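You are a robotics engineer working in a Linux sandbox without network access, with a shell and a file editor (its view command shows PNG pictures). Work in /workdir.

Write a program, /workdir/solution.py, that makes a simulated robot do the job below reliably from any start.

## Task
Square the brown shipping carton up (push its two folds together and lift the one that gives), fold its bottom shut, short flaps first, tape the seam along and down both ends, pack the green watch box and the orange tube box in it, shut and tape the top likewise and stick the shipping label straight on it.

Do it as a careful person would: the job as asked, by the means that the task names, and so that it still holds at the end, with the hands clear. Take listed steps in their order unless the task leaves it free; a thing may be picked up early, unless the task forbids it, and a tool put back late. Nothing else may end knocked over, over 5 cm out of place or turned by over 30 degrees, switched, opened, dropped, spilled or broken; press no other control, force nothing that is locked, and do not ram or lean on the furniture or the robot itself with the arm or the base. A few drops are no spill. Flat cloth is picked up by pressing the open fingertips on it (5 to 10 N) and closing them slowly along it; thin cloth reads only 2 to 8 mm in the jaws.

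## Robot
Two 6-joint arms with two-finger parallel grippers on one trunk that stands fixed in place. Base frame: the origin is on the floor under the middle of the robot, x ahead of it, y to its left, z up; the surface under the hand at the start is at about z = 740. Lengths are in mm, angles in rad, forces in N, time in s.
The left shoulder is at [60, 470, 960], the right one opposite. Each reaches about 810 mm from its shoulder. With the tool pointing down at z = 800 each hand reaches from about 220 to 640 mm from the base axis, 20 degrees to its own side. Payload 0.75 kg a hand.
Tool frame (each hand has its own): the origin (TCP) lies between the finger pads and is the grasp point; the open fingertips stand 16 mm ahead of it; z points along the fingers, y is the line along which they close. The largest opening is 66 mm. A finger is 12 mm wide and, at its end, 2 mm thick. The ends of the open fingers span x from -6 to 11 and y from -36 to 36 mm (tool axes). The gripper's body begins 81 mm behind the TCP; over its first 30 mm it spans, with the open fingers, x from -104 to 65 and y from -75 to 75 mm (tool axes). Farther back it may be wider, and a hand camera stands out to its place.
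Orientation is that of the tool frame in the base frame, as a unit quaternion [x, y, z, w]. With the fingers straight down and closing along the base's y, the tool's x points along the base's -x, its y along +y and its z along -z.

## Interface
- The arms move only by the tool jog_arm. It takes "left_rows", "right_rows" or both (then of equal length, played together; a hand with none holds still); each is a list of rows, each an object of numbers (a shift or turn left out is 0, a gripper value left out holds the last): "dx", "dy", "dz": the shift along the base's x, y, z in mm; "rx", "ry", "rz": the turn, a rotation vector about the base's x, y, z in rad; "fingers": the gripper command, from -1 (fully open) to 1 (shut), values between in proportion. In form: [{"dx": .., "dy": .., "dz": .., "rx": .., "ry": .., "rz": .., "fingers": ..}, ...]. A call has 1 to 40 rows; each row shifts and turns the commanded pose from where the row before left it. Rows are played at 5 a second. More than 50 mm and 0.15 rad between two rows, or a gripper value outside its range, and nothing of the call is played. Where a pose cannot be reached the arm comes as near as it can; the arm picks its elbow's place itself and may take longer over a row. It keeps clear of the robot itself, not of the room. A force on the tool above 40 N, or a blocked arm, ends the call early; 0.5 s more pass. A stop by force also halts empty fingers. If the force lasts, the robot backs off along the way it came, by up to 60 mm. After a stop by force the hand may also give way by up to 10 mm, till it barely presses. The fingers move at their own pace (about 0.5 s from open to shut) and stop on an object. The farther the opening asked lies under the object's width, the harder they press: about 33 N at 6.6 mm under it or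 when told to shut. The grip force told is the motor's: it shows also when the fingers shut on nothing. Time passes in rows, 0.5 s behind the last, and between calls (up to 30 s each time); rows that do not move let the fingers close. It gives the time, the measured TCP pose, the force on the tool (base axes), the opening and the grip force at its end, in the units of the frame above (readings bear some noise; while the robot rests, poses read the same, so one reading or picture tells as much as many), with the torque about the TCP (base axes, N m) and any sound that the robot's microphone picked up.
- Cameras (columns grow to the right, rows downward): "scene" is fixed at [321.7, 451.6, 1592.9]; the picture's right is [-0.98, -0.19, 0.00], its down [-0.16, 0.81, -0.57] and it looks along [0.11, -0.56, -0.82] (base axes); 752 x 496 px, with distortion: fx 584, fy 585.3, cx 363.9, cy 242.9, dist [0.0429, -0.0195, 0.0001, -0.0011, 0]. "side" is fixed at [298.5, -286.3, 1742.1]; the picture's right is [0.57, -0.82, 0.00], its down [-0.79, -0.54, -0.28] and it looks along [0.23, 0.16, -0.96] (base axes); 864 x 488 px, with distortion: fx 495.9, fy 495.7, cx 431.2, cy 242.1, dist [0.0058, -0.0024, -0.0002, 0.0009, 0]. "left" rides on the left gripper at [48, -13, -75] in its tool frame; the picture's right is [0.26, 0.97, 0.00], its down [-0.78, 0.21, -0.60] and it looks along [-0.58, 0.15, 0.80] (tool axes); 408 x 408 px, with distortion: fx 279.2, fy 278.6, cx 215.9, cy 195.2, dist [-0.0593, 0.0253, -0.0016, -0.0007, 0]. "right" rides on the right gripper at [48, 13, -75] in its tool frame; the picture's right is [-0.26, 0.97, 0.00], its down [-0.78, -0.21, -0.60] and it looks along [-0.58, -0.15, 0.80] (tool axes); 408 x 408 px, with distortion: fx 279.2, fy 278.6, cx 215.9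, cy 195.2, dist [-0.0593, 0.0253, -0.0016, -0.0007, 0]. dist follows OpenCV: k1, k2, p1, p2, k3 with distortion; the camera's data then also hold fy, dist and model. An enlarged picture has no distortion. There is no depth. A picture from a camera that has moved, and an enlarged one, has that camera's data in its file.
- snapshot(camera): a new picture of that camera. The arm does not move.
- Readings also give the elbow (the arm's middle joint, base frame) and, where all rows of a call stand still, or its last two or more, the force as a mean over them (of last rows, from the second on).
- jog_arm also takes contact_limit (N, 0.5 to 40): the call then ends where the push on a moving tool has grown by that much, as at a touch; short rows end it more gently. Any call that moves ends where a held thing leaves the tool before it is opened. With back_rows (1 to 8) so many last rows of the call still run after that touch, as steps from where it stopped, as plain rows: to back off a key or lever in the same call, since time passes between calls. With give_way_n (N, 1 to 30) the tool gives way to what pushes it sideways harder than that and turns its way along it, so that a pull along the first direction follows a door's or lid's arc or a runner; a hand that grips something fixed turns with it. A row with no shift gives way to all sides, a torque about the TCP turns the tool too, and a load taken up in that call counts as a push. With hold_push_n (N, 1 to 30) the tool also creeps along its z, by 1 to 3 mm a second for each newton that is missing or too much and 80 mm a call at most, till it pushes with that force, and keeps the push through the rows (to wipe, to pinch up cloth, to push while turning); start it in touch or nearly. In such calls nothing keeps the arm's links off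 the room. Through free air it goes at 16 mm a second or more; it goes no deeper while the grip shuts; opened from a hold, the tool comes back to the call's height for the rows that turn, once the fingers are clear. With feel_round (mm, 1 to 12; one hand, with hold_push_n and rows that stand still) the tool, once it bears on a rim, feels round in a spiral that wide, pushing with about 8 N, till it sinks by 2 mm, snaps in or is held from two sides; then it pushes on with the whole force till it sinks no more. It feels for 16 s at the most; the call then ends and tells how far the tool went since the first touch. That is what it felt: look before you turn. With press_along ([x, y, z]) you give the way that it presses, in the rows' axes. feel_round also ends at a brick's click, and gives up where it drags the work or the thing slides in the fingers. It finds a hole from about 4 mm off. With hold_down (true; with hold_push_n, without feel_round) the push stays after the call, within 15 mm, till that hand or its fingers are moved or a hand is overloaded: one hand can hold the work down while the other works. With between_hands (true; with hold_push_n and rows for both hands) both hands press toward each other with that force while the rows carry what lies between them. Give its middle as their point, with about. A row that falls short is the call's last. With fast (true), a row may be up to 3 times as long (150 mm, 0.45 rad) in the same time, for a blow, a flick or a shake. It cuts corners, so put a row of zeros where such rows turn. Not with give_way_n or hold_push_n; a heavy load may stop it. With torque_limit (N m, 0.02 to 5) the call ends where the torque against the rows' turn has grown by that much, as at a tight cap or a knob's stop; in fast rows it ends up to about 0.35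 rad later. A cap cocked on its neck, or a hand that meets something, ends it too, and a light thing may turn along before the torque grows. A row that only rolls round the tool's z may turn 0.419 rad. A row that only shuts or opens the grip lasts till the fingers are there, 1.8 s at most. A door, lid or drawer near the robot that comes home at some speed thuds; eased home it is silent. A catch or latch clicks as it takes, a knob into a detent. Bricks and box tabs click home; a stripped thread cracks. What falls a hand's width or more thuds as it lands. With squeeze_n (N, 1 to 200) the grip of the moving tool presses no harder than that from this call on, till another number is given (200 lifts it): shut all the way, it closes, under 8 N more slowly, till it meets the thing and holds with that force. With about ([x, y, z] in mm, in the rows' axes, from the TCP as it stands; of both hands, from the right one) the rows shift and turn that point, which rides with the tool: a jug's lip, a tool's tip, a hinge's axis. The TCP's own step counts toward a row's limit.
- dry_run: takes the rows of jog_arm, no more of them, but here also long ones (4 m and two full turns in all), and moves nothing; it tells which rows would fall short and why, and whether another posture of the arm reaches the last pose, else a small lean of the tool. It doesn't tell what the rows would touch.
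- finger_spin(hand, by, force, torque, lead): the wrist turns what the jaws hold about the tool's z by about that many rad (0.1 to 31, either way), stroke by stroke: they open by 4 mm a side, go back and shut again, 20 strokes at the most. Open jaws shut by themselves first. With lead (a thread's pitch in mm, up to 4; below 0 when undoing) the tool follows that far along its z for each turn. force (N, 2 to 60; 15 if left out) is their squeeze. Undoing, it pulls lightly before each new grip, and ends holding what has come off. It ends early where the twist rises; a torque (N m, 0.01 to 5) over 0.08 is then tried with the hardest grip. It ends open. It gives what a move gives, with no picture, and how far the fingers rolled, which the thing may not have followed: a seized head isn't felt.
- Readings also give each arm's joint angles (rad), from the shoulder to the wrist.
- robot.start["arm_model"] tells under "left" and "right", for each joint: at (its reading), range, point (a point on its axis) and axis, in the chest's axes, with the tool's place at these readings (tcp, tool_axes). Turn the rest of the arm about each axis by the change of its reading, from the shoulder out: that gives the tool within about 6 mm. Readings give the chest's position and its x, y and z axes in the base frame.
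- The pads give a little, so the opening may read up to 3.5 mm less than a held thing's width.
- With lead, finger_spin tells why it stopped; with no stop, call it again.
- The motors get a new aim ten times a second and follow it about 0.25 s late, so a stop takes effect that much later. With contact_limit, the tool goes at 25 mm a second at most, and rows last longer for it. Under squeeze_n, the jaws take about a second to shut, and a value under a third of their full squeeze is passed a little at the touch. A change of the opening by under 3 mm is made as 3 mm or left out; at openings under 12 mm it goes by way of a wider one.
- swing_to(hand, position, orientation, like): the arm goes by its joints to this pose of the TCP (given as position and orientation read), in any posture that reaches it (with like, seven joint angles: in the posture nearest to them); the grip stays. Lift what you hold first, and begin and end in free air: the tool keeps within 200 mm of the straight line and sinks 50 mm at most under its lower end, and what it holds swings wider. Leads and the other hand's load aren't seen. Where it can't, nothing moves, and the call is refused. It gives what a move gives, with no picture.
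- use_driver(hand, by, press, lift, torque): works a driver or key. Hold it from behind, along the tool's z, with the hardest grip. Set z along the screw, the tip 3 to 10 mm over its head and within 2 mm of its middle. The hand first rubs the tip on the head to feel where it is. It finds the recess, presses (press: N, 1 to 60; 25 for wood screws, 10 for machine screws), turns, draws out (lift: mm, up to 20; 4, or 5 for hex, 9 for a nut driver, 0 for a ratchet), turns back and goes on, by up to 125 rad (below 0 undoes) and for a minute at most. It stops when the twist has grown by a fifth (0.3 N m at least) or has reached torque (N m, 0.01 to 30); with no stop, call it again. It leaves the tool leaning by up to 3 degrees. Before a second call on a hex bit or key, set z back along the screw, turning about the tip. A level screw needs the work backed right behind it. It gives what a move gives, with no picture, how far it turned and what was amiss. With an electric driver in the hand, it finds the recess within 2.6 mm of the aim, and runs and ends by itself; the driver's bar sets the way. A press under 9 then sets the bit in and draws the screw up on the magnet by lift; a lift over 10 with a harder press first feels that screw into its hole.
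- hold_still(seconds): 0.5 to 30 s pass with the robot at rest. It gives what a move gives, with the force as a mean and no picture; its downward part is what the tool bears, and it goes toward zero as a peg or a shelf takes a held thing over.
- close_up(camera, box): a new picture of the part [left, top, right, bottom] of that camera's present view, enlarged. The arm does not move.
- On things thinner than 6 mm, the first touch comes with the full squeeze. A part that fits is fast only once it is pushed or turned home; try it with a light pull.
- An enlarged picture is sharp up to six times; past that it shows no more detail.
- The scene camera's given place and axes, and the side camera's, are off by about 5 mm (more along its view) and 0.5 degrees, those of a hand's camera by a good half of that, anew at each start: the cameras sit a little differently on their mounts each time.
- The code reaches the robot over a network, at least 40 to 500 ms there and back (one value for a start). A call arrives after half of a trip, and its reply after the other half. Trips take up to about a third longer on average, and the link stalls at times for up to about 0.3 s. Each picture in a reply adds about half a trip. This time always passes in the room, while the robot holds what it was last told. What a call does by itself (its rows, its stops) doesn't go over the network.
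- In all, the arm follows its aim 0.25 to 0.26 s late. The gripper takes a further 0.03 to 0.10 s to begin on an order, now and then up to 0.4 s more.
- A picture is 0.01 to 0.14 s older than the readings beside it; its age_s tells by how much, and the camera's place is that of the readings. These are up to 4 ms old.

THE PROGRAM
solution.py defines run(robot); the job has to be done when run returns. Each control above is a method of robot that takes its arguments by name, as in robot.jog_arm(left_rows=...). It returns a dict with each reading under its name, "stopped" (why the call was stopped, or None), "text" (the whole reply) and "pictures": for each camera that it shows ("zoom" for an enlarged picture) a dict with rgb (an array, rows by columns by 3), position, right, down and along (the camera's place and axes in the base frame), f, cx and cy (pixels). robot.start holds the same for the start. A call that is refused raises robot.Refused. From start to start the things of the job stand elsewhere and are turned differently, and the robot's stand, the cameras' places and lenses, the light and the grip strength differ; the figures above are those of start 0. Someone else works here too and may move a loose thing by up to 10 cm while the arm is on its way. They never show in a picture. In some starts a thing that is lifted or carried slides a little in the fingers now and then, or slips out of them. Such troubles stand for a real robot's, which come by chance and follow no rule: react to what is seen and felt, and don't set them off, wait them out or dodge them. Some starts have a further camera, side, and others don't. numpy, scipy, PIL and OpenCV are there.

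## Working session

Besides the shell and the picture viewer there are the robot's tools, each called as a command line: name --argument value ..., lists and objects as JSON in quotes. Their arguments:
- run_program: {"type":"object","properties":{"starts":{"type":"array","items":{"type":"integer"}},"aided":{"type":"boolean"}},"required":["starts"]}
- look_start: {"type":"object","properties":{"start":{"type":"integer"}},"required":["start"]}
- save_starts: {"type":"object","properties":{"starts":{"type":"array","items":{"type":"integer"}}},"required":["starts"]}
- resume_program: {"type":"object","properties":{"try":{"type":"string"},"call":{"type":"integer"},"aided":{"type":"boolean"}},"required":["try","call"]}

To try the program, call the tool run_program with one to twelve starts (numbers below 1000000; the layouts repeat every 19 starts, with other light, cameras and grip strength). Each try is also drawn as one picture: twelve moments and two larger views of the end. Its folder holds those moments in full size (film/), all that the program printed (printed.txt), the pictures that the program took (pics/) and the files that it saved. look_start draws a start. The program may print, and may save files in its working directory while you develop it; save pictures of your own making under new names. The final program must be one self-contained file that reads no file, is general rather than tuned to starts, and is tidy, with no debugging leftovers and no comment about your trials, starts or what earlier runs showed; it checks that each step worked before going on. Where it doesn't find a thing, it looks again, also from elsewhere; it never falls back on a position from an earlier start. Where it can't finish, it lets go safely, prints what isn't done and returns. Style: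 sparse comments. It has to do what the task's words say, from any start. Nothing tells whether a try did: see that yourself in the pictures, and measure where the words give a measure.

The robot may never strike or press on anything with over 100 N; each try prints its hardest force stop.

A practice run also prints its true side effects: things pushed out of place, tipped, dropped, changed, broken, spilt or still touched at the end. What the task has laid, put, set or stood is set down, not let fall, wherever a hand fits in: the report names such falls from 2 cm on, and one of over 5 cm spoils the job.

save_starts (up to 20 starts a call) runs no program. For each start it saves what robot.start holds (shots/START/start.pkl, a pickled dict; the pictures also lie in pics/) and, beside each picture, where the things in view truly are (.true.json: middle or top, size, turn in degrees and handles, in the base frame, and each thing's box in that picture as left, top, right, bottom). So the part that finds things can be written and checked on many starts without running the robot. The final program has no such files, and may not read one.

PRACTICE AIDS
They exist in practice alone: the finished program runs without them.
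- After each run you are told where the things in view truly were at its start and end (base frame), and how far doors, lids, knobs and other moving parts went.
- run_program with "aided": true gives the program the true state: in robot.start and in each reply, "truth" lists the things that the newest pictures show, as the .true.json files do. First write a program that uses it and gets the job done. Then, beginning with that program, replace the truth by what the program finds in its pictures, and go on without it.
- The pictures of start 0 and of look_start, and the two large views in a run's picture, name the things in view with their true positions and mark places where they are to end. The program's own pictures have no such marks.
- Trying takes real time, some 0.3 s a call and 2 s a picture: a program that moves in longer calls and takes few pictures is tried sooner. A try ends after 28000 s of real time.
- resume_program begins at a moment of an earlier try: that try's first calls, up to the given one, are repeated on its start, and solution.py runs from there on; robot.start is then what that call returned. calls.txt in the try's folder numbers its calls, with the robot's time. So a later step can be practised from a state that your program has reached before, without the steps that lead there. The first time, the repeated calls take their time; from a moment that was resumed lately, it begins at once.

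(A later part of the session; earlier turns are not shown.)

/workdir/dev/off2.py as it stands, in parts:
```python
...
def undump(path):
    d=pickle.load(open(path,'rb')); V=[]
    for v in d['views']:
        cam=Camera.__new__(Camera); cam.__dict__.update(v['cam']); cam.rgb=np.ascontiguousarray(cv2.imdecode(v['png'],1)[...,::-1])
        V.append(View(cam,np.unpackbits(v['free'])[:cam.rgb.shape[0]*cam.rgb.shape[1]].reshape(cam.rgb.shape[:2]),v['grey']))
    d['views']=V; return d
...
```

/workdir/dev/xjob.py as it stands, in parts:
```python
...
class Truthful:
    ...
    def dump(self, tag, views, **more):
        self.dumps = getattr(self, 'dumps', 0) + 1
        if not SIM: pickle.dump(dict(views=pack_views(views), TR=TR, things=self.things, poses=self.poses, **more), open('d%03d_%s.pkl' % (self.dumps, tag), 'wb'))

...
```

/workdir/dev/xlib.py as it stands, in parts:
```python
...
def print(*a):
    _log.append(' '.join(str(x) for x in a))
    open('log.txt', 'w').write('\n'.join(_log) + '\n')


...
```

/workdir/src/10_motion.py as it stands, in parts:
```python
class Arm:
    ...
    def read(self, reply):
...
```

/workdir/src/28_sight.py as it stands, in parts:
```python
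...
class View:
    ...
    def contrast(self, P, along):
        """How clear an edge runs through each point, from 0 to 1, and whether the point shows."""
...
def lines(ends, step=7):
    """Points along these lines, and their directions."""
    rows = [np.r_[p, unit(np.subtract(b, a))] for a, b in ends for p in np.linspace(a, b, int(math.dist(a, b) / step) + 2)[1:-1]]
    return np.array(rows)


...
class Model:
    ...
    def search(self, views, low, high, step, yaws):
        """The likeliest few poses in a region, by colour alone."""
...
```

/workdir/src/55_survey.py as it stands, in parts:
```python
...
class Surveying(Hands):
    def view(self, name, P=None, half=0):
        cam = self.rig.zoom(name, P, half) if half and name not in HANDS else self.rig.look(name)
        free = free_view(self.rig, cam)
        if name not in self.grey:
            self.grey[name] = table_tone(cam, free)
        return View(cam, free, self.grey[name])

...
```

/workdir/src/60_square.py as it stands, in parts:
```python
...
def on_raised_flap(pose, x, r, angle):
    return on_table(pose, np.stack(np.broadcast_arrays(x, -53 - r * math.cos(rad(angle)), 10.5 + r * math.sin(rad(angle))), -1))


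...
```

resume_program --try "061_start48" --call 19

```text
start 48: the program ran to its end; ended at 39 s after 0 calls; force stops 0; side effects: none; picture: runs/064_start48/film.png
truly, at the start (base frame, mm): brown shipping carton middle [384.0, -96.0, 742.0], turned -85.0 degrees; green watch box middle [329.0, 306.0, 770.0], turned -102.0 degrees; brown shipping carton inside top [338.0, -100.0, 818.0], turned -85.0 degrees; orange tube box middle [430.0, 216.0, 768.0], turned -2.0 degrees; shipping label middle [558.0, 194.0, 815.0], turned -77.0 degrees; brown shipping carton left bottom flap middle [295.0, -74.0, 748.0], turned to 0.0 degrees (shut 90.0, open 0.0); brown shipping carton front bottom flap middle [293.0, -104.0, 742.0], turned to 0.0 degrees (shut 90.0, open 0.0); brown shipping carton left wall middle [382.0, -66.0, 748.0], turned to 2.0 degrees (shut 90.0, open 0.0); order board middle [374.0, 269.0, 744.0], turned -81.0 degrees; brown shipping carton back bottom flap middle [306.0, -254.0, 751.0], turned to 0.0 degrees (shut 90.0, open 0.0); brown shipping carton left top flap middle [469.0, -59.0, 748.0], turned to 0.0 degrees (shut 90.0, open 0.0); brown shipping carton back wall middle [397.0, -246.0, 751.0], turned to 178.0 degrees (shut 90.0, open 0.0); brown shipping carton front top flap middle [475.0, -89.0, 742.0], turned to 0.0 degrees (shut 90.0, open 0.0); brown shipping carton right bottom flap middle [313.0, -283.0, 744.0], turned to -0.0 degrees (shut 90.0, open 0.0); brown shipping carton right wall middle [400.0, -276.0, 744.0], turned to 2.0 degrees (shut 90.0, open 0.0); label feeder middle [583.0, 200.0, 777.0], turned -77.0 degrees
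truly, at the end (base frame, mm): brown shipping carton middle [384.0, -96.0, 742.0], turned -85.0 degrees; green watch box middle [329.0, 306.0, 770.0], turned -102.0 degrees; brown shipping carton inside top [338.0, -100.0, 818.0], turned -85.0 degrees; orange tube box middle [430.0, 216.0, 768.0], turned -2.0 degrees; shipping label middle [558.0, 194.0, 815.0], turned -77.0 degrees; label feeder middle [583.0, 200.0, 777.0], turned -77.0 degrees; brown shipping carton back bottom flap middle [306.0, -254.0, 751.0], turned to 0.0 degrees (shut 90.0, open 0.0); brown shipping carton right bottom flap middle [313.0, -283.0, 744.0], turned to -0.0 degrees (shut 90.0, open 0.0); brown shipping carton back wall middle [397.0, -246.0, 751.0], turned to 178.0 degrees (shut 90.0, open 0.0); brown shipping carton right wall middle [400.0, -276.0, 744.0], turned to 2.0 degrees (shut 90.0, open 0.0); order board middle [374.0, 269.0, 744.0], turned -81.0 degrees; green shorts middle [664.0, 464.0, 773.0], its own corners (two of the hem, then the upper outer ends) [[654.0, 418.0, 741.0], [784.0, 427.0, 741.0], [783.0, 532.0, 746.0], [634.0, 557.0, 742.0]], the middle of its top edge [740.0, 484.0, 741.0], 18% lying open; brown shipping carton front bottom flap middle [293.0, -104.0, 742.0], turned to 0.0 degrees (shut 90.0, open 0.0); red tape gun middle [434.0, -417.0, 769.0], turned 3.0 degrees; brown shipping carton left bottom flap middle [295.0, -74.0, 748.0], turned to 0.0 degrees (shut 90.0, open 0.0); brown shipping carton back top flap middle [488.0, -238.0, 751.0], turned to 0.0 degrees (shut 90.0, open 0.0)
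truly, parts that move: brown shipping carton left bottom flap turns from 90 (shut) to 0 (open) degrees: 0 at the start, 0 to 0 on the way, 0 at the end; brown shipping carton front bottom flap turns from 90 (shut) to 0 (open) degrees: 0 at the start, 0 to 0 on the way, 0 at the end; brown shipping carton left wall turns from 90 (shut) to 0 (open) degrees: 2 at the start, 2 to 2 on the way, 2 at the end; brown shipping carton back bottom flap turns from 90 (shut) to 0 (open) degrees: 0 at the start, 0 to 0 on the way, 0 at the end; brown shipping carton left top flap turns from 90 (shut) to 0 (open) degrees: 0 at the start, 0 to 0 on the way, 0 at the end; brown shipping carton back wall turns from 90 (shut) to 0 (open) degrees: 178 at the start, 178 to 178 on the way, 178 at the end; brown shipping carton front top flap turns from 90 (shut) to 0 (open) degrees: 0 at the start, 0 to 0 on the way, 0 at the end; brown shipping carton right bottom flap turns from 90 (shut) to 0 (open) degrees: -0 at the start, -0 to -0 on the way, -0 at the end
{'text': "time_s: 39.0\nleft_position: [522.1, 287.3, 1132.5]\nleft_orientation: [0.028, 0.998, -0.012, 0.046]\nleft_force: [-0.2, -0.1, 4.7]\nleft_torque: [-0.09, -0.21, -0.05]\nleft_opening: 66.0\nleft_grip_force: 0.0\nleft_joint angles: [0.38, 0.749, 0.0, 0.126, -0.009, 2.173, 0.319]\nleft_elbow: [290.0, 378.0, 1139.0]\nright_position: [258.8, -301.4, 1122.9]\nright_orientation: [0.0, 1.0, 0.003, 0.003]\nright_force: [1.9, 0.4, 1.2]\nright_torque: [-0.1, 0.09, 0.01]\nright_opening: 66.0\nright_grip_force: 0.0\nright_joint angles: [0.703, -0.311, 0.0, 1.684, 0.002, 1.761, 0.702]\nright_elbow: [33.0, -493.1, 1263.9]\nleft joints allow a turn about the tool's z of: [3.316, -2.618]\nchest position: [0.1, -0.0, 959.9]\nchest axes: [[1.0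, 0.0, 0.0], [0.0, 1.0, 0.0], [0.0, 0.0, 1.0]]\nstops so far: 1\nstopped in row 23 (left hand): the arm was blocked; the commanded pose is now the measured one", 'left_position': [522.1, 287.3, 1132.5], 'left_orientation': [0.028, 0.998, -0.012, 0.046], 'left_force': [-0.2, -0.1, 4.7], 'left_torque': [-0.09, -0.21, -0.05], 'left_opening': 66.0, 'left_grip_force': 0.0, 'left_joint angles': [0.38, 0.749, 0.0, 0.126, -0.009, 2.173, 0.319], 'left_elbow': [290.0, 378.0, 1139.0]}
```

```bash
cd /workdir && for d in runs/06[2-4]*; do cut -c1-330 $d/printed.txt | head -3; done
```

```text
{'text': "time_s: 22.7\nleft_position: [439.1, 31.2, 924.3]\nleft_orientation: [0.278, 0.835, -0.411, -0.236]\nleft_force: [-2.9, 1.4, 1.3]\nleft_torque: [-0.07, 0.0, 0.02]\nleft_opening: 66.0\nleft_grip_force: 0.0\nleft_joint angles: [0.578, 1.218, 0.0, 0.264, 0.991, 1.841, 0.127]\nleft_elbow: [313.0, 305.0, 1008.0]\nright_posi
{'text': "time_s: 29.7\nleft_position: [438.0, -51.6, 892.3]\nleft_orientation: [0.976, 0.174, 0.044, 0.125]\nleft_force: [12.6, -17.5, 5.7]\nleft_mean force: [12.86, -17.23, 4.61]\nleft_torque: [0.07, 0.1, -0.02]\nleft_opening: 66.0\nleft_grip_force: 0.0\nleft_joint angles: [0.934, 1.206, 0.0, 0.115, 0.031, 1.557, -1.85]\nleft_
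{'text': "time_s: 39.0\nleft_position: [522.1, 287.3, 1132.5]\nleft_orientation: [0.028, 0.998, -0.012, 0.046]\nleft_force: [-0.2, -0.1, 4.7]\nleft_torque: [-0.09, -0.21, -0.05]\nleft_opening: 66.0\nleft_grip_force: 0.0\nleft_joint angles: [0.38, 0.749, 0.0, 0.126, -0.009, 2.173, 0.319]\nleft_elbow: [290.0, 378.0, 1139.0]\nright
```

```bash
cd /workdir && sed -n '/== 1/,$p' runs/061_start52/log.txt | cut -c1-210 | head -70
```

```text
== 1 square the carton t=79 calls 44 cpu 11
  match flat    [ 471 -236]  -56 views 3 clear 0.65 shown 2.9 like 0.98 err [0 0] 0
  flap 0 true -0.0
  planned (12, array([ 470.  , -230.  ,   -1.59]))
  choose right rub room 12.0 (0, 180) [ 0.52  0.57  1.49 -0.01  1.08 -1.67]
  match flat    [ 471 -236]  -57 views 2 clear 0.66 shown 1.3 like 0.99 err [0 0] 0
  match flat    [ 472 -222]  -79 views 3 clear 0.26 shown 2.6 like 0.77 err [1 1] -5
  match flat    [ 469 -224]  285 views 3 clear 0.65 shown 2.6 like 0.98 err [-1 -1] -1
  planned (np.float64(10.76346328659065), array([ 470.  , -215.  ,   -1.47]))
  choose right rub room 12.0 (0, 90) [ 0.54  0.59  1.47 -0.01  1.09  0.25]
  match flat    [ 470 -224]  -75 views 2 clear 0.66 shown 1.1 like 0.98 err [-1 -1] -1
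  match flat    [ 479 -226]  -88 views 3 clear 0.64 shown 2.7 like 0.98 err [-1  0] 0
  choose right lever room 12.0 (48,) [ 0.86  0.17  2.47 -1.68  0.52 -2.38]
  choose left hold room 12.0 (-135, 52, 0.2) [ 0.9   1.02  0.86  0.39  0.67 -0.77]
  match flat    [ 480 -227]  -89 views 4 clear 0.64 shown 2.1 like 0.86 err [ 0 -1] -0
  match flat    [ 528 -213]  -73 views 3 clear 0.14 shown 3.0 like 0.59 err [-6 -2] -7
  match flat    [ 535 -212]  294 views 3 clear 0.64 shown 3.0 like 0.98 err [ 0 -1] 0
  flap 2 true 2.3
  planned (np.float64(8.793111850148161), array([ 500.  , -200.  ,   -1.47]))
  choose right rub room 12.0 (0, 90) [ 0.5   0.81  1.07 -0.01  1.27  0.05]
  match flat    [ 535 -212]  -66 views 2 clear 0.66 shown 1.2 like 0.99 err [ 1 -1] 0
  match flat    [ 508 -210]  -83 views 3 clear 0.64 shown 2.9 like 0.97 err [0 0] -0
  choose right lever room 7.6 (48,) [ 0.73  0.21  2.41 -1.86  0.41 -2.4 ]
     pose 2 [ 478.18 -262.3   848.97] q [ 0.59  0.33  2.11 -1.51  0.3  -2.9 ] room 0.15 part 6 gap 60.0 to [ 829.87 -208.66  765.  ] trunk 0 50.0
  choose left hold room 12.0 (-135, 52, 0.2) [ 0.89  1.    0.91  0.33  0.61 -0.66]
  match flat    [ 508 -211]  -82 views 4 clear 0.63 shown 2.0 like 0.85 err [ 1 -1] 0
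  match flat    [ 538 -202]  -72 views 3 clear 0.56 shown 3.0 like 0.97 err [ 0 -2] -0
  flap 32 true 31.5
  choose right carry room -100.2 (1, 0) [ 0.63  0.37  2.42 -2.68  0.52 -1.81]
     pose 3 [ 370. -110. 1050.] q [ 1.2   0.15  1.74 -1.11  1.1  -3.08] room -0.03 part 6 gap 60.0 to [ 829.87 -208.66  765.  ] trunk 0 50.0
     pose 4 [ 364.83 -147.11 1070.57] q [ 1.08  0.17  1.45 -0.66  1.42 -3.27] room -0.22 part 6 gap 60.0 to [ 829.87 -208.66  765.  ] trunk 0 50.0
     pose 5 [ 367.51 -176.36 1083.29] q [ 0.9   0.22  1.24 -0.3   1.67 -3.25] room -0.20 part 6 gap 60.0 to [ 829.87 -208.66  765.  ] trunk 0 50.0
     pose 6 [ 382.91 -192.9  1083.29] q [ 0.67  0.25  1.17  0.06  1.72 -3.11] room -0.06 part 6 gap 60.0 to [ 829.87 -208.66  765.  ] trunk 0 50.0
     pose 8 [ 447.   -192.68 1050.  ] q [ 0.33  0.2   1.55  0.8   1.21 -3.07] room -0.02 part 6 gap 60.0 to [ 829.87 -208.66  765.  ] trunk 0 50.0
TROUBLE the right hand has no room
trouble    t=230 L [ 293  381 1066] [ 3 -1  1] R [ 284 -263 1017] [ 1  0 -2] op 65.9 65.9 bbf=-32 lw=2 rw=2 [array([ 514.53, -129.17,  742.  ]), -71.50167938341325, 0]
  match flat    [ 538 -202]  -72 views 3 clear 0.56 shown 2.9 like 0.95 err [ 0 -2] -0
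  flap 32 true 31.5
  planned (np.float64(8.793111850148161), array([ 500.  , -200.  ,   -1.47]))
  choose right rub room 12.0 (0, 90) [ 0.51  0.84  1.   -0.01  1.3   0.17]
  match flat    [ 538 -202]  -72 views 2 clear 0.62 shown 1.2 like 0.98 err [ 0 -2] -0
  match flat    [ 507 -205]  -79 views 3 clear 0.56 shown 2.7 like 0.96 err [-1  0] 0
  planned (np.float64(8.793111850148161), array([ 500.  , -200.  ,   -1.47]))
  choose right rub room 12.0 (0, 90) [ 0.54  0.72  1.22 -0.01  1.2   0.32]
  match flat    [ 507 -205]  -80 views 2 clear 0.62 shown 1.1 like 0.98 err [0 0] -0
  match flat    [ 507 -207]  -82 views 3 clear 0.55 shown 2.8 like 0.95 err [ 0 -1] -0
  choose right lever room 7.1 (48,) [ 0.73  0.21  2.41 -1.87  0.4  -2.4 ]
     pose 2 [ 477.44 -259.46  848.97] q [ 0.59  0.33  2.11 -1.51  0.3  -2.9 ] room 0.15 part 6 gap 60.0 to [ 829.87 -208.66  765.  ] trunk 0 50.0
  choose left hold room 12.0 (-135, 52, 0.2) [ 0.89  0.98  0.95  0.33  0.59 -0.66]
  match flat    [ 507 -207]  -82 views 4 clear 0.57 shown 2.0 like 0.83 err [ 1 -1] -1
  match flat    [ 532 -199]  -73 views 3 clear 0.56 shown 2.8 like 0.97 err [ 0 -1] -0
  flap 34 true 35.9
  choose right carry room -100.2 (1, 0) [ 0.66  0.36  2.42 -2.6   0.52 -1.85]
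     pose 3 [ 370. -110. 1050.] q [ 1.19  0.15  1.72 -1.06  1.1  -3.12] room -0.07 part 6 gap 60.0 to [ 829.87 -208.66  765.  ] trunk 0 50.0
     pose 4 [ 364.83 -147.34 1070.57] q [ 1.08  0.18  1.44 -0.64  1.43 -3.29] room -0.24 part 6 gap 60.0 to [ 829.87 -208.66  765.  ] trunk 0 50.0
     pose 5 [ 367.51 -176.81 1083.29] q [ 0.89  0.22  1.24 -0.3   1.67 -3.25] room -0.20 part 6 gap 60.0 to [ 829.87 -208.66  765.  ] trunk 0 50.0
     pose 6 [ 382.91 -193.58 1083.29] q [ 0.68  0.25  1.17  0.06  1.72 -3.11] room -0.06 part 6 gap 60.0 to [ 829.87 -208.66  765.  ] trunk 0 50.0
TROUBLE the right hand has no room
trouble    t=333 L [ 294  383 1064] [2 0 0] R [ 349 -155 1008] [-1 -3 -1] op 65.9 65.9 bbf=-36 lw=2 rw=2 [array([ 509.5 , -126.21,  742.  ]), -72.50167938341325, 0]
  match flat    [ 532 -199]  -72 views 3 clear 0.56 shown 2.7 like 0.97 err [ 0 -1] 0
  flap 36 true 35.9
  choose right carry room -100.0 (-1, 0) [ 0.66  0.35  2.42 -2.59  0.5   1.28]
TROUBLE the right hand has no room
trouble    t=347 L [ 293  383 1064] [0 0 0] R [ 396 -340  948] [1 0 1] op 65.9 65.9 bbf=-36 lw=2 rw=2 [array([ 509.5 , -126.21,  742.  ]), -72.50167938341325, 0]
  match flat    [ 533 -199]  -72 views 3 clear 0.56 shown 2.8 like 0.98 err [ 1 -1] 0
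  flap 0 true 35.9
  planned (np.float64(8.793111850148161), array([ 500.  , -200.  ,   -1.47]))
  choose right rub room 12.0 (0, 0) [ 0.52  0.82  1.03 -0.01  1.29  1.76]
  match flat    [ 532 -199]  -73 views 2 clear 0.62 shown 1.1 like 0.97 err [ 0 -1] -0
  match flat    [ 508 -209]  -82 views 3 clear 0.56 shown 2.8 like 0.96 err [ 0 -1] -0
```

```bash
cd /workdir && sed -n '/== 1/,/== 2/p' runs/061_start41/log.txt | grep -v "pose" | cut -c1-150 | head -70
```

```text
== 1 square the carton t=85 calls 45 cpu 11
  match flat    [ 481 -246]  -62 views 3 clear 0.65 shown 3.0 like 1.00 err [0 0] 0
  flap 2 true -0.0
  planned (np.float64(10.605797923678262), array([ 485.  , -245.  ,   -1.59]))
  choose right rub room 12.0 (0, 90) [ 0.49  0.6   1.45 -0.04  1.14 -0.07]
  match flat    [ 481 -246]  -62 views 2 clear 0.67 shown 1.5 like 1.00 err [0 0] -0
  match flat    [ 504 -250]  -81 views 3 clear 0.66 shown 2.9 like 0.99 err [0 0] -0
  planned (np.float64(10.605797923678262), array([ 485.  , -245.  ,   -1.59]))
  choose right rub room 12.0 (0, 90) [ 0.46  0.66  1.33 -0.04  1.19  0.24]
  match flat    [ 504 -250]  -81 views 2 clear 0.66 shown 1.5 like 0.98 err [-1  0] -0
  match flat    [ 499 -253]  -82 views 3 clear 0.65 shown 2.8 like 0.99 err [0 0] 0
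  planned (np.float64(10.605797923678262), array([ 485.  , -245.  ,   -1.59]))
  choose right rub room 12.0 (0, 90) [ 0.46  0.64  1.37 -0.04  1.18  0.24]
  match flat    [ 499 -253]  -82 views 2 clear 0.66 shown 1.5 like 0.99 err [0 1] 0
  match flat    [ 497 -247]  -84 views 3 clear 0.65 shown 2.8 like 0.99 err [-1  0] -0
  planned (np.float64(10.605797923678262), array([ 485.  , -245.  ,   -1.59]))
  choose right rub room 12.0 (0, 90) [ 0.47  0.64  1.37 -0.04  1.18  0.3 ]
  match flat    [ 496 -247]  -84 views 2 clear 0.66 shown 1.5 like 0.99 err [-1  0] -0
  match flat    [ 497 -257]  -83 views 3 clear 0.65 shown 3.0 like 0.99 err [0 0] 0
  planned (np.float64(10.605797923678262), array([ 485.  , -245.  ,   -1.59]))
  choose right rub room 12.0 (0, 90) [ 0.46  0.63  1.39 -0.04  1.17  0.26]
  match flat    [ 496 -257]  -83 views 2 clear 0.66 shown 1.5 like 0.98 err [-1  0] 0
  match flat    [ 487 -255]  -78 views 3 clear 0.66 shown 3.0 like 0.99 err [-1  0] -0
  planned (np.float64(10.605797923678262), array([ 485.  , -245.  ,   -1.59]))
  choose right rub room 12.0 (0, 90) [ 0.47  0.6   1.44 -0.04  1.15  0.19]
  match flat    [ 487 -255]  -78 views 2 clear 0.66 shown 1.5 like 1.00 err [-1  1] -0
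  match flat    [ 488 -254]  -81 views 3 clear 0.65 shown 2.8 like 0.99 err [1 0] 0
  planned (np.float64(10.605797923678262), array([ 485.  , -245.  ,   -1.59]))
  choose right rub room 12.0 (0, 90) [ 0.47  0.61  1.43 -0.04  1.15  0.23]
  match flat    [ 488 -254]  -81 views 2 clear 0.66 shown 1.5 like 0.99 err [0 0] 0
  match flat    [ 491 -258]  -84 views 3 clear 0.65 shown 3.0 like 0.99 err [0 0] 0
  planned (np.float64(10.605797923678262), array([ 485.  , -245.  ,   -1.59]))
  choose right rub room 12.0 (0, 0) [ 0.46  0.61  1.42 -0.04  1.15  1.85]
  match flat    [ 492 -258]  -84 views 2 clear 0.66 shown 1.5 like 0.99 err [0 0] 0
  match flat    [ 497 -261]  -94 views 3 clear 0.65 shown 2.9 like 0.99 err [0 0] 0
  planned (np.float64(10.605797923678262), array([ 485.  , -245.  ,   -1.59]))
  choose right rub room 12.0 (0, 90) [ 0.45  0.62  1.4  -0.04  1.16  0.44]
  match flat    [ 496 -261]  -94 views 2 clear 0.66 shown 1.6 like 0.99 err [0 0] 0
  match flat    [ 492 -252]  -92 views 3 clear 0.65 shown 2.7 like 0.98 err [0 0] 0
TROUBLE the flat carton could not be brought within reach
trouble    t=285 L [ 299  381 1084] [0 0 0] R [ 467 -166 1054] [ 0  0 -2] op 66.0 66.0 lw=2 rw=2 [array([ 494.64, -177.21,  742.  ]), -91.975679291608
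  match flat    [ 491 -252]  -92 views 3 clear 0.66 shown 3.0 like 0.97 err [-1  0] 0
  flap 2 true -0.0
  choose right lever room 12.0 (48,) [ 0.79  0.17  2.47 -1.71  0.55 -2.42]
  choose left hold room 12.0 (-135, 46, 0.55) [ 0.91  1.03  0.89  0.26  0.44 -0.26]
  match flat    [ 492 -252]  -92 views 4 clear 0.64 shown 2.2 like 0.87 err [0 0] 0
  match flat    [ 528 -239]  -78 views 3 clear 0.57 shown 2.9 like 0.95 err [1 0] 0
  flap 26 true 26.3
  planned (12, array([ 500.  , -230.  ,   -1.59]))
  choose right rub room 12.0 (0, 270) [ 0.46  0.75  1.17 -0.04  1.27 -2.95]
  match flat    [ 528 -239]  -78 views 2 clear 0.56 shown 1.5 like 0.97 err [1 0] 0
  match flat    [ 507 -240]  -90 views 3 clear 0.57 shown 3.0 like 0.93 err [1 1] 1
  choose right lever room 12.0 (48,) [ 0.76  0.2   2.41 -1.72  0.52 -2.47]
  choose left hold room 12.0 (-135, 46, 0.4) [ 0.85  1.03  0.88  0.5   0.5  -0.6 ]
  match flat    [ 507 -241]  -90 views 4 clear 0.57 shown 2.2 like 0.84 err [2 0] 1
  match flat    [ 529 -239]  -82 views 3 clear 0.57 shown 3.0 like 0.95 err [ 0 -1] 1
  flap 0 true 35.8
TROUBLE the flap did not come up
trouble    t=393 L [ 292  382 1064] [ 3 -1  1] R [ 368 -350 1008] [2 2 1] op 66.0 66.0 bbf=-36 lw=2 rw=2 [array([ 519.63, -164.2 ,  742.  ]), -82.9756
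  match flat    [ 529 -239]  -82 views 3 clear 0.57 shown 2.9 like 0.97 err [ 0 -1] 1
  flap 0 true 35.8
  planned (12, array([ 500.  , -230.  ,   -1.59]))
  choose right rub room 12.0 (0, 90) [ 0.46  0.75  1.16 -0.04  1.28  0.25]
  match flat    [ 529 -239]  -82 views 2 clear 0.56 shown 1.5 like 0.98 err [1 0] 1
  match flat    [ 509 -240]  -91 views 3 clear 0.57 shown 2.9 like 0.97 err [0 0] 0
  choose right lever room 12.0 (48,) [ 0.76  0.21  2.4  -1.71  0.53 -2.48]
  choose left hold room 12.0 (-135, 46, 0.55) [ 0.88  1.02  0.9   0.28  0.43 -0.28]
  match flat    [ 509 -240]  -91 views 4 clear 0.57 shown 2.2 like 0.84 err [ 1 -1] 0
  match flat    [ 528 -233]  -84 views 3 clear 0.57 shown 3.0 like 0.95 err [0 0] 0
  flap 0 true 37.9
```

```bash
cd /workdir && cat > dev/lever.py <<'E'
import glob,re,sys
for d in [d for a in sys.argv[1:] for d in sorted(glob.glob('/workdir/runs/%s*'%a))]:
    L=open(d+'/log.txt').read().split('\n')
    for i,a in enumerate(L):
        if 'choose left hold' in a:
            ms=[l for l in L[i+1:i+12] if 'match flat' in l]; fl=next((l for l in L[i+1:i+14] if l.startswith('  flap')),None)
            if not fl: continue
            k=L.index(fl,i); ms=[l for l in L[i+1:k] if 'match flat' in l]
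            P=[[int(v) for v in re.findall(r'-?\d+',l.split('views')[0])] for l in (ms[0],ms[-1])]
            c=next((l for l in L[k:k+3] if 'carry room' in l),'')
            print(d[-11:].strip('s/'),P[0],'d',P[1][0]-P[0][0],P[1][1]-P[0][1],(P[1][2]-P[0][2]+180)%360-180,re.search(r'\(.*\)',a)[0],'q2',re.findall(r'-?[\d.]+',a.split(')')[1])[2],fl.strip(),c[20:44])
E
python3 dev/lever.py 057 058 061
```

```text
057_start1 [452, -183, -107] d 11 1 4 (-95, 52, 0.55) q2 0.9 flap 40 true 41.2  room 11.4 (-1,) [ 1.22 
057_start10 [447, -147, -84] d 5 5 3 (-95, 52, 0.2) q2 1.31 flap 42 true 44.2  room 10.7 (-1,) [ 1.16 
057_start11 [435, -199, -83] d 11 4 3 (-95, 52, 0.4) q2 1.08 flap 42 true 41.6  room 5.3 (-1,) [ 1.01  
057_start15 [503, -235, -93] d 52 21 25 (-135, 46, 0.4) q2 0.86 flap 2 true -0.3 
057_start15 [505, -211, -82] d 13 4 4 (-95, 46, 0.4) q2 0.87 flap 42 true 40.9  room 12.4 (-1,) [ 0.75 
057_start16 [443, -145, -80] d 12 4 4 (-95, 52, 0) q2 1.29 flap 8 true 42.4 
057_start16 [455, -142, -75] d 1 2 0 (-95, 52, 0.55) q2 1.33 flap 50 true 49.4  room 18.4 (-1,) [ 0.95 
057_start2 [447, -231, -93] d 9 3 3 (-95, 46, 0.4) q2 0.92 flap 44 true 43.8  room 15.7 (-1,) [ 1.03 
057_start3 [492, -254, -92] d 34 12 13 (-135, 46, 0.55) q2 0.9 flap 28 true 28.2 
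057_start3 [510, -239, -92] d 30 18 13 (-135, 46, 0.55) q2 0.9 flap 30 true 28.4  room 6.4 (-1,) [ 0.69  
057_start5 [429, -196, -81] d 9 4 4 (-95, 52, 0.2) q2 1.15 flap 44 true 43.6  room 7.0 (-1,) [ 1.02  
057_start6 [484, -110, -92] d 15 3 5 (-95, 52, 0.2) q2 1.22 flap 40 true 41.4  room 20.0 (-1,) [ 1.09 
057_start7 [468, -161, -88] d 9 3 4 (-95, 52, 0.2) q2 1.06 flap 44 true 42.5  room 20.0 (-1,) [ 1.05 
057_start8 [460, -256, -92] d 31 11 12 (-135, 52, 0.4) q2 0.82 flap 30 true 29.6  room -5.1 (-1,) [ 0.75 
057_start9 [446, -185, -79] d 10 3 3 (-95, 52, 0.2) q2 1.13 flap 44 true 43.4  room 20.0 (-1,) [ 1.   
058_start38 [446, -226, -86] d 8 1 3 (-95, 46, 0.4) q2 0.97 flap 44 true 44.4  room 4.0 (-1, 0) [ 0.98
058_start39 [459, -193, -98] d 11 1 4 (-95, 46, 0.2) q2 0.89 flap 44 true 43.8  room 4.0 (-1, 0) [ 1.11
058_start41 [493, -261, -91] d 36 12 14 (-135, 46, 0.55) q2 0.83 flap 28 true 27.2 
058_start41 [515, -249, -89] d 32 17 13 (-135, 46, 0.55) q2 0.81 flap 28 true 28.3  room -100.3 (1, 0) [ 0.
058_start41 [505, -237, -91] d 34 15 12 (-135, 46, 0.4) q2 0.88 flap 28 true 28.3 
058_start41 [510, -242, -93] d 25 4 7 (-135, 46, 0.55) q2 0.83 flap 36 true 35.6  room 4.0 (-1, 0) [ 0.75
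058_start43 [433, -194, -80] d 13 3 4 (-95, 52, 0.2) q2 1.14 flap 40 true 43.0  room 4.0 (-1, 0) [ 1.01
058_start45 [459, -161, -81] d 10 4 4 (-95, 52, 0.2) q2 1.23 flap 46 true 44.0  room 4.0 (-1, 7) [ 0.93
058_start46 [445, -267, -93] d 26 4 9 (-135, 46, 0.4) q2 0.94 flap 32 true 32.1 
058_start46 [476, -267, -89] d 15 7 6 (-135, 46, 0.55) q2 0.87 flap 38 true 37.8  room 4.0 (-1, 7) [ 0.7 
058_start48 [434, -146, -84] d 12 2 4 (-95, 52, 0.2) q2 1.36 flap 0 true 41.7 
058_start48 [446, -143, -80] d 35 23 15 (-95, 52, 0) q2 1.3 flap 42 true 41.8  room 0.6 (-1, 0) [ 0.89
058_start50 [492, -229, -93] d 15 3 5 (-135, 46, 0.4) q2 0.88 flap 42 true 40.4  room 4.0 (-1, 0) [ 0.9 
058_start51 [472, -178, -80] d 6 2 2 (-95, 52, 0.2) q2 1.05 flap 48 true 46.3  room 4.0 (-1, 7) [ 0.86
058_start52 [470, -227, -85] d 37 11 13 (-135, 52, 0.2) q2 0.98 flap 26 true 26.6 
058_start52 [508, -213, -85] d 22 4 7 (-135, 46, 0.2) q2 0.99 flap 38 true 36.7  room 4.0 (-1, 0) [ 0.73
058_start55 [475, -225, -82] d 8 4 4 (-95, 46, 0.4) q2 0.86 flap 44 true 43.1  room 4.0 (-1, 0) [ 0.81
058_start56 [473, -220, -82] d 13 1 4 (-95, 46, 0.4) q2 0.96 flap 42 true 42.0  room 4.0 (-1, 0) [ 0.79
061_start39 [448, -186, -99] d 10 3 3 (-95, 52, 0.2) q2 0.86 flap 44 true 44.1  room 4.0 (-1, 0) [ 1.17
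061_start40 [446, -228, -93] d 7 0 2 (-95, 46, 0.4) q2 0.9 flap 46 true 46.0  room 4.0 (-1, 0) [ 1.02
061_start41 [492, -252, -92] d 36 13 14 (-135, 46, 0.55) q2 0.89 flap 26 true 26.3 
061_start41 [507, -241, -90] d 22 2 8 (-135, 46, 0.4) q2 0.88 flap 0 true 35.8 
061_start41 [509, -240, -91] d 19 7 7 (-135, 46, 0.55) q2 0.9 flap 0 true 37.9 
061_start41 [509, -241, -89] d 21 4 7 (-135, 46, 0.4) q2 0.88 flap 0 true 40.4 
061_start43 [433, -195, -80] d 8 3 3 (-95, 52, 0.2) q2 1.14 flap 44 true 45.2  room 4.0 (-1, 0) [ 1.01
061_start44 [482, -112, -92] d 12 1 4 (-95, 52, 0.2) q2 1.24 flap 44 true 43.4  room 4.0 (-1, 0) [ 1.08
061_start46 [476, -261, -93] d 24 3 8 (-135, 46, 0.55) q2 0.85 flap 34 true 33.7  room 4.0 (-1, 0) [ 0.75
061_start49 [436, -202, -83] d 27 12 11 (-95, 52, 0.4) q2 1.06 flap 28 true 29.3 
061_start49 [477, -195, -85] d 5 -1 3 (-95, 52, 0.2) q2 0.84 flap 48 true 47.1  room 4.0 (-1, 7) [ 0.82
061_start50 [492, -229, -92] d 16 4 5 (-135, 46, 0.4) q2 0.89 flap 40 true 39.2  room 4.0 (-1, 0) [ 0.89
061_start52 [480, -227, -89] d 55 15 23 (-135, 52, 0.2) q2 0.86 flap 2 true 2.3 
061_start52 [508, -211, -82] d 30 9 10 (-135, 52, 0.2) q2 0.91 flap 32 true 31.5  room -100.2 (1, 0) [ 0.
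061_start52 [507, -207, -82] d 25 8 9 (-135, 52, 0.2) q2 0.95 flap 34 true 35.9  room -100.2 (1, 0) [ 0.
061_start52 [508, -210, -82] d 34 12 14 (-135, 52, 0.2) q2 0.93 flap 34 true 35.8  room -100.2 (1, 0) [ 0.
061_start54 [453, -144, -84] d 10 1 3 (-95, 52, 0.2) q2 1.31 flap 46 true 44.7  room 4.0 (-1, 0) [ 1.04
061_start55 [480, -225, -83] d 26 5 8 (-135, 52, 0.2) q2 0.97 flap 34 true 34.9  room 2.8 (-1, 0) [ 0.73
```

```bash
cd /workdir && cat > /tmp/flap.py <<'E'
exec(open('/workdir/dev/off2.py').read())
rows=[]
for r in sorted(glob.glob('/workdir/runs/057*')+glob.glob('/workdir/runs/058*')+glob.glob('/workdir/runs/061*')):
    for f in sorted(glob.glob(r+'/d*_flap.pkl')):
        d=undump(f); pose=d['pose']; t=-d['TR'].get('carton back bottom flap',{}).get('now',0)
        A=np.arange(0,80,2); S=[]
        for angle in A:
            rim = on_raised_flap(pose, np.array([-27, -27, 177, 177]), np.array([25, FLAP, FLAP, 25]), angle)
            E = lines(zip(rim, rim[1:]))
            S.append([((clear - 0.1) * free).mean() for clear, free in (view.contrast(E[:, :3], E[:, 3:]) for view in d['views'])])
        rows.append((f[14:],t,np.array(S)))
pickle.dump(rows,open('/tmp/flap.pkl','wb'))
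for f,t,S in rows:
    s=S.sum(1); k=10+s[10:].argmax()
    if t>5 and (s[:10].max()>0.8*s[k] or abs(2*k-t)>4) or t<5 and s[k]>0.25: print(f,'true %.0f'%t,'low %.2f'%s[:10].max(),'peak',2*k,'%.2f'%s[k],'med %.2f'%np.median(s[10:]),S[k].round(2).tolist())
print('raised',np.sort([S.sum(1)[10:].max()-np.median(S.sum(1)[10:]) for f,t,S in rows if t>20]).round(2).tolist())
print('flat',np.sort([S.sum(1)[10:].max()-np.median(S.sum(1)[10:]) for f,t,S in rows if t<5]).round(2).tolist())
E
python3 /tmp/flap.py; grep -n "def contrast" -A22 src/28_sight.py
```

```text
057_start1/d011_flap.pkl true -0 low 1.56 peak 20 0.42 med 0.14 [0.01, 0.16, 0.25]
057_start1/d016_flap.pkl true 41 low 1.27 peak 40 1.28 med 0.30 [0.32, 0.39, 0.57]
057_start10/d022_flap.pkl true -0 low 1.85 peak 20 0.48 med 0.12 [0.18, 0.14, 0.16]
057_start10/d029_flap.pkl true 44 low 1.36 peak 46 1.67 med 0.38 [0.53, 0.61, 0.52]
057_start11/d011_flap.pkl true -0 low 1.54 peak 20 0.50 med 0.35 [-0.02, 0.17, 0.35]
057_start11/d016_flap.pkl true 42 low 1.51 peak 44 1.54 med 0.29 [0.49, 0.58, 0.48]
057_start15/d011_flap.pkl true -0 low 1.41 peak 50 0.62 med 0.31 [-0.03, 0.54, 0.11]
057_start15/d017_flap.pkl true -0 low 2.07 peak 38 0.33 med 0.16 [0.01, 0.39, -0.07]
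057_start15/d019_flap.pkl true -0 low 2.02 peak 20 0.61 med 0.17 [0.17, 0.19, 0.25]
057_start15/d024_flap.pkl true 41 low 1.46 peak 42 1.56 med 0.27 [0.51, 0.65, 0.4]
057_start16/d011_flap.pkl true -0 low 1.77 peak 20 0.55 med 0.06 [0.08, 0.36, 0.11]
057_start16/d016_flap.pkl true 42 low 0.97 peak 42 0.93 med 0.11 [0.08, 0.5, 0.35]
057_start16/d018_flap.pkl true 42 low 0.88 peak 44 0.74 med 0.12 [0.0, 0.48, 0.26]
057_start16/d021_flap.pkl true 49 low 0.89 peak 50 0.99 med 0.14 [0.1, 0.48, 0.41]
057_start2/d011_flap.pkl true -0 low 1.52 peak 20 0.50 med -0.12 [0.49, 0.0, 0.0]
057_start2/d014_flap.pkl true 44 low 1.29 peak 44 1.48 med 0.24 [0.43, 0.53, 0.53]
057_start3/d022_flap.pkl true -0 low 2.15 peak 20 0.37 med -0.18 [0.03, 0.38, -0.04]
057_start3/d027_flap.pkl true 28 low 1.47 peak 28 1.48 med -0.00 [0.45, 0.54, 0.49]
057_start3/d029_flap.pkl true 28 low 1.14 peak 28 1.38 med -0.06 [0.48, 0.31, 0.59]
057_start3/d036_flap.pkl true 28 low 1.43 peak 30 1.47 med -0.03 [0.53, 0.54, 0.4]
057_start5/d017_flap.pkl true -0 low 1.49 peak 20 0.41 med -0.10 [0.08, 0.23, 0.1]
057_start5/d022_flap.pkl true 44 low 1.38 peak 44 1.45 med 0.25 [0.45, 0.5, 0.5]
057_start6/d011_flap.pkl true -0 low 1.96 peak 20 0.41 med 0.12 [-0.0, 0.26, 0.15]
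057_start6/d014_flap.pkl true 41 low 0.92 peak 40 1.05 med 0.29 [0.03, 0.41, 0.61]
057_start8/d012_flap.pkl true -0 low 1.92 peak 50 0.49 med 0.17 [-0.07, 0.62, -0.05]
057_start8/d031_flap.pkl true 30 low 1.28 peak 30 1.52 med 0.09 [0.56, 0.51, 0.45]
057_start9/d011_flap.pkl true -0 low 2.03 peak 20 0.55 med -0.12 [0.12, 0.43, -0.01]
057_start9/d016_flap.pkl true 43 low 1.49 peak 44 1.59 med 0.18 [0.55, 0.5, 0.55]
058_start38/d012_flap.pkl true -0 low 1.91 peak 54 0.45 med 0.00 [0.46, -0.08, 0.06]
058_start39/d011_flap.pkl true -0 low 1.89 peak 38 1.07 med 0.65 [0.23, 0.37, 0.46]
058_start39/d018_flap.pkl true 44 low 1.30 peak 44 1.51 med 0.15 [0.48, 0.51, 0.51]
058_start41/d011_flap.pkl true -0 low 1.88 peak 20 0.81 med 0.02 [0.06, 0.39, 0.36]
058_start41/d016_flap.pkl true 27 low 1.36 peak 28 1.68 med -0.03 [0.55, 0.56, 0.56]
058_start41/d021_flap.pkl true 28 low 1.41 peak 28 1.66 med 0.00 [0.47, 0.52, 0.67]
058_start41/d032_flap.pkl true 28 low 1.46 peak 28 1.50 med -0.04 [0.47, 0.52, 0.5]
058_start41/d037_flap.pkl true 36 low 1.43 peak 36 1.48 med 0.11 [0.45, 0.48, 0.55]
058_start43/d011_flap.pkl true -0 low 1.89 peak 20 0.55 med 0.20 [-0.06, 0.37, 0.24]
058_start45/d011_flap.pkl true -0 low 1.63 peak 20 0.55 med -0.04 [-0.0, 0.08, 0.47]
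058_start45/d016_flap.pkl true 44 low 1.52 peak 46 1.58 med 0.31 [0.59, 0.49, 0.51]
058_start46/d011_flap.pkl true -0 low 1.99 peak 20 0.87 med 0.08 [0.35, 0.43, 0.09]
058_start46/d027_flap.pkl true 32 low 1.21 peak 32 1.44 med 0.10 [0.47, 0.46, 0.51]
058_start46/d032_flap.pkl true 38 low 1.34 peak 38 1.30 med 0.26 [0.42, 0.48, 0.41]
058_start48/d011_flap.pkl true -0 low 1.65 peak 20 0.47 med 0.15 [-0.03, 0.27, 0.23]
058_start48/d016_flap.pkl true 42 low 1.56 peak 40 1.47 med 0.39 [0.45, 0.46, 0.56]
058_start48/d019_flap.pkl true 42 low 1.24 peak 42 1.54 med 0.51 [0.5, 0.43, 0.61]
058_start50/d014_flap.pkl true 40 low 1.42 peak 42 1.59 med 0.15 [0.51, 0.57, 0.52]
058_start51/d013_flap.pkl true -0 low 1.98 peak 64 0.42 med 0.12 [0.46, -0.08, 0.04]
058_start52/d012_flap.pkl true -0 low 2.06 peak 20 0.74 med 0.09 [0.2, 0.52, 0.02]
058_start52/d022_flap.pkl true 37 low 1.38 peak 38 1.48 med 0.18 [0.53, 0.47, 0.47]
058_start55/d019_flap.pkl true 43 low 1.17 peak 44 1.12 med 0.11 [0.48, 0.26, 0.37]
058_start56/d015_flap.pkl true 42 low 1.37 peak 42 1.50 med 0.24 [0.48, 0.52, 0.5]
061_start39/d011_flap.pkl true -0 low 1.93 peak 38 1.09 med 0.70 [0.22, 0.38, 0.5]
061_start39/d016_flap.pkl true 44 low 1.31 peak 44 1.60 med 0.28 [0.58, 0.57, 0.45]
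061_start40/d012_flap.pkl true -0 low 1.56 peak 20 0.50 med 0.13 [0.01, 0.35, 0.14]
061_start40/d015_flap.pkl true 46 low 1.47 peak 46 1.53 med 0.31 [0.52, 0.53, 0.47]
061_start41/d011_flap.pkl true -0 low 2.13 peak 20 0.40 med -0.15 [0.05, 0.4, -0.06]
061_start41/d034_flap.pkl true 26 low 1.46 peak 26 1.59 med -0.06 [0.5, 0.5, 0.59]
061_start41/d039_flap.pkl true 36 low 1.47 peak 36 1.37 med 0.08 [0.42, 0.48, 0.47]
061_start41/d041_flap.pkl true 36 low 1.21 peak 38 1.08 med 0.06 [0.49, 0.31, 0.29]
061_start41/d046_flap.pkl true 38 low 1.52 peak 40 1.47 med 0.23 [0.53, 0.51, 0.44]
061_start41/d051_flap.pkl true 40 low 1.31 peak 42 1.04 med 0.10 [0.52, 0.31, 0.21]
061_start41/d053_flap.pkl true 40 low 1.48 peak 42 1.52 med 0.19 [0.57, 0.51, 0.44]
061_start43/d011_flap.pkl true -0 low 1.91 peak 20 0.56 med 0.21 [-0.07, 0.37, 0.26]
061_start44/d014_flap.pkl true 43 low 1.43 peak 44 1.49 med 0.17 [0.47, 0.51, 0.51]
061_start46/d011_flap.pkl true -0 low 1.99 peak 20 0.87 med 0.04 [0.35, 0.43, 0.08]
061_start46/d030_flap.pkl true 34 low 1.34 peak 34 1.46 med 0.11 [0.43, 0.47, 0.56]
061_start49/d011_flap.pkl true -0 low 1.68 peak 20 0.75 med -0.00 [0.01, 0.6, 0.14]
061_start49/d016_flap.pkl true 29 low 1.50 peak 28 1.67 med 0.19 [0.35, 0.63, 0.68]
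061_start49/d021_flap.pkl true 47 low 1.35 peak 48 1.43 med 0.46 [0.54, 0.43, 0.46]
061_start50/d014_flap.pkl true 39 low 1.45 peak 40 1.53 med 0.15 [0.45, 0.57, 0.51]
061_start52/d012_flap.pkl true -0 low 2.04 peak 20 0.75 med 0.06 [0.18, 0.51, 0.05]
061_start52/d021_flap.pkl true 2 low 2.14 peak 20 0.61 med 0.05 [0.21, 0.37, 0.02]
061_start52/d026_flap.pkl true 32 low 1.31 peak 32 1.60 med 0.24 [0.5, 0.52, 0.57]
061_start52/d028_flap.pkl true 32 low 1.38 peak 32 1.44 med 0.16 [0.47, 0.48, 0.49]
061_start52/d035_flap.pkl true 36 low 1.10 peak 34 1.16 med 0.19 [0.5, 0.42, 0.24]
061_start52/d037_flap.pkl true 36 low 0.73 peak 38 0.90 med 0.09 [0.14, 0.4, 0.36]
061_start52/d039_flap.pkl true 36 low 1.21 peak 36 1.16 med 0.08 [0.35, 0.44, 0.36]
061_start52/d044_flap.pkl true 36 low 1.34 peak 34 1.46 med 0.22 [0.45, 0.45, 0.55]
061_start54/d011_flap.pkl true -0 low 1.76 peak 20 0.89 med -0.10 [0.04, 0.35, 0.5]
061_start54/d016_flap.pkl true 45 low 1.42 peak 46 1.62 med 0.22 [0.54, 0.53, 0.55]
061_start55/d019_flap.pkl true 35 low 1.21 peak 34 1.26 med 0.08 [0.45, 0.39, 0.42]
raised [0.62, 0.76, 0.81, 0.82, 0.85, 0.89, 0.94, 0.97, 0.98, 0.98, 0.98, 0.99, 1.0, 1.02, 1.03, 1.03, 1.04, 1.08, 1.08, 1.18, 1.2, 1.22, 1.24, 1.24, 1.25, 1.25, 1.26, 1.27, 1.28, 1.29, 1.29, 1.29, 1.3, 1.3, 1.31, 1.31, 1.32, 1.33, 1.34, 1.34, 1.35, 1.35, 1.37, 1.38, 1.4, 1.41, 1.43, 1.44, 1.45, 1.48, 1.49, 1.5, 1.54, 1.57, 1.61, 1.64, 1.64, 1.65, 1.7]
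flat [0.14, 0.17, 0.2, 0.2, 0.21, 0.21, 0.22, 0.23, 0.25, 0.26, 0.28, 0.28, 0.3, 0.32, 0.32, 0.32, 0.35, 0.35, 0.36, 0.37, 0.39, 0.41, 0.44, 0.45, 0.5, 0.51, 0.55, 0.55, 0.56, 0.59, 0.61, 0.65, 0.67, 0.68, 0.76, 0.79, 0.79, 0.82, 0.99]
59:    def contrast(self, P, along):
60-        """How clear an edge runs through each point, from 0 to 1, and whether the point shows."""
61-        uv = self.cam.project(P)
62-        t = self.cam.project(P + along) - uv
63-        xx, xy, yy = (sample(image, uv) for image in self.tensor)
64-        square = (t ** 2).sum(-1) + 1e-9
65-        across = (xx * t[..., 1] ** 2 - 2 * xy * t[..., 0] * t[..., 1] + yy * t[..., 0] ** 2) / square
66-        strength = np.sqrt(np.maximum(0, across - 2 * (xx + yy - across)))
67-        return strength / (strength + 0.06), sample(self.free, uv, 0)
68-
69-
70-def lines(ends, step=7):
71-    """Points along these lines, and their directions."""
72-    rows = [np.r_[p, unit(np.subtract(b, a))] for a, b in ends for p in np.linspace(a, b, int(math.dist(a, b) / step) + 2)[1:-1]]
73-    return np.array(rows)
74-
75-
76-def block_edges(parts, step=7):
77-    first, second = np.array([(i, i | k) for k in (1, 2, 4) for i in range(8) if not i & k]).T
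78-    A, D = parts[:, first].reshape(-1, 3), (parts[:, second] - parts[:, first]).reshape(-1, 3)
79-    length = np.linalg.norm(D, axis=1)
80-    count = np.where(length > 10, np.ceil(length / step), 0).astype(int)
81-    i = np.repeat(np.arange(len(A)), count)
```

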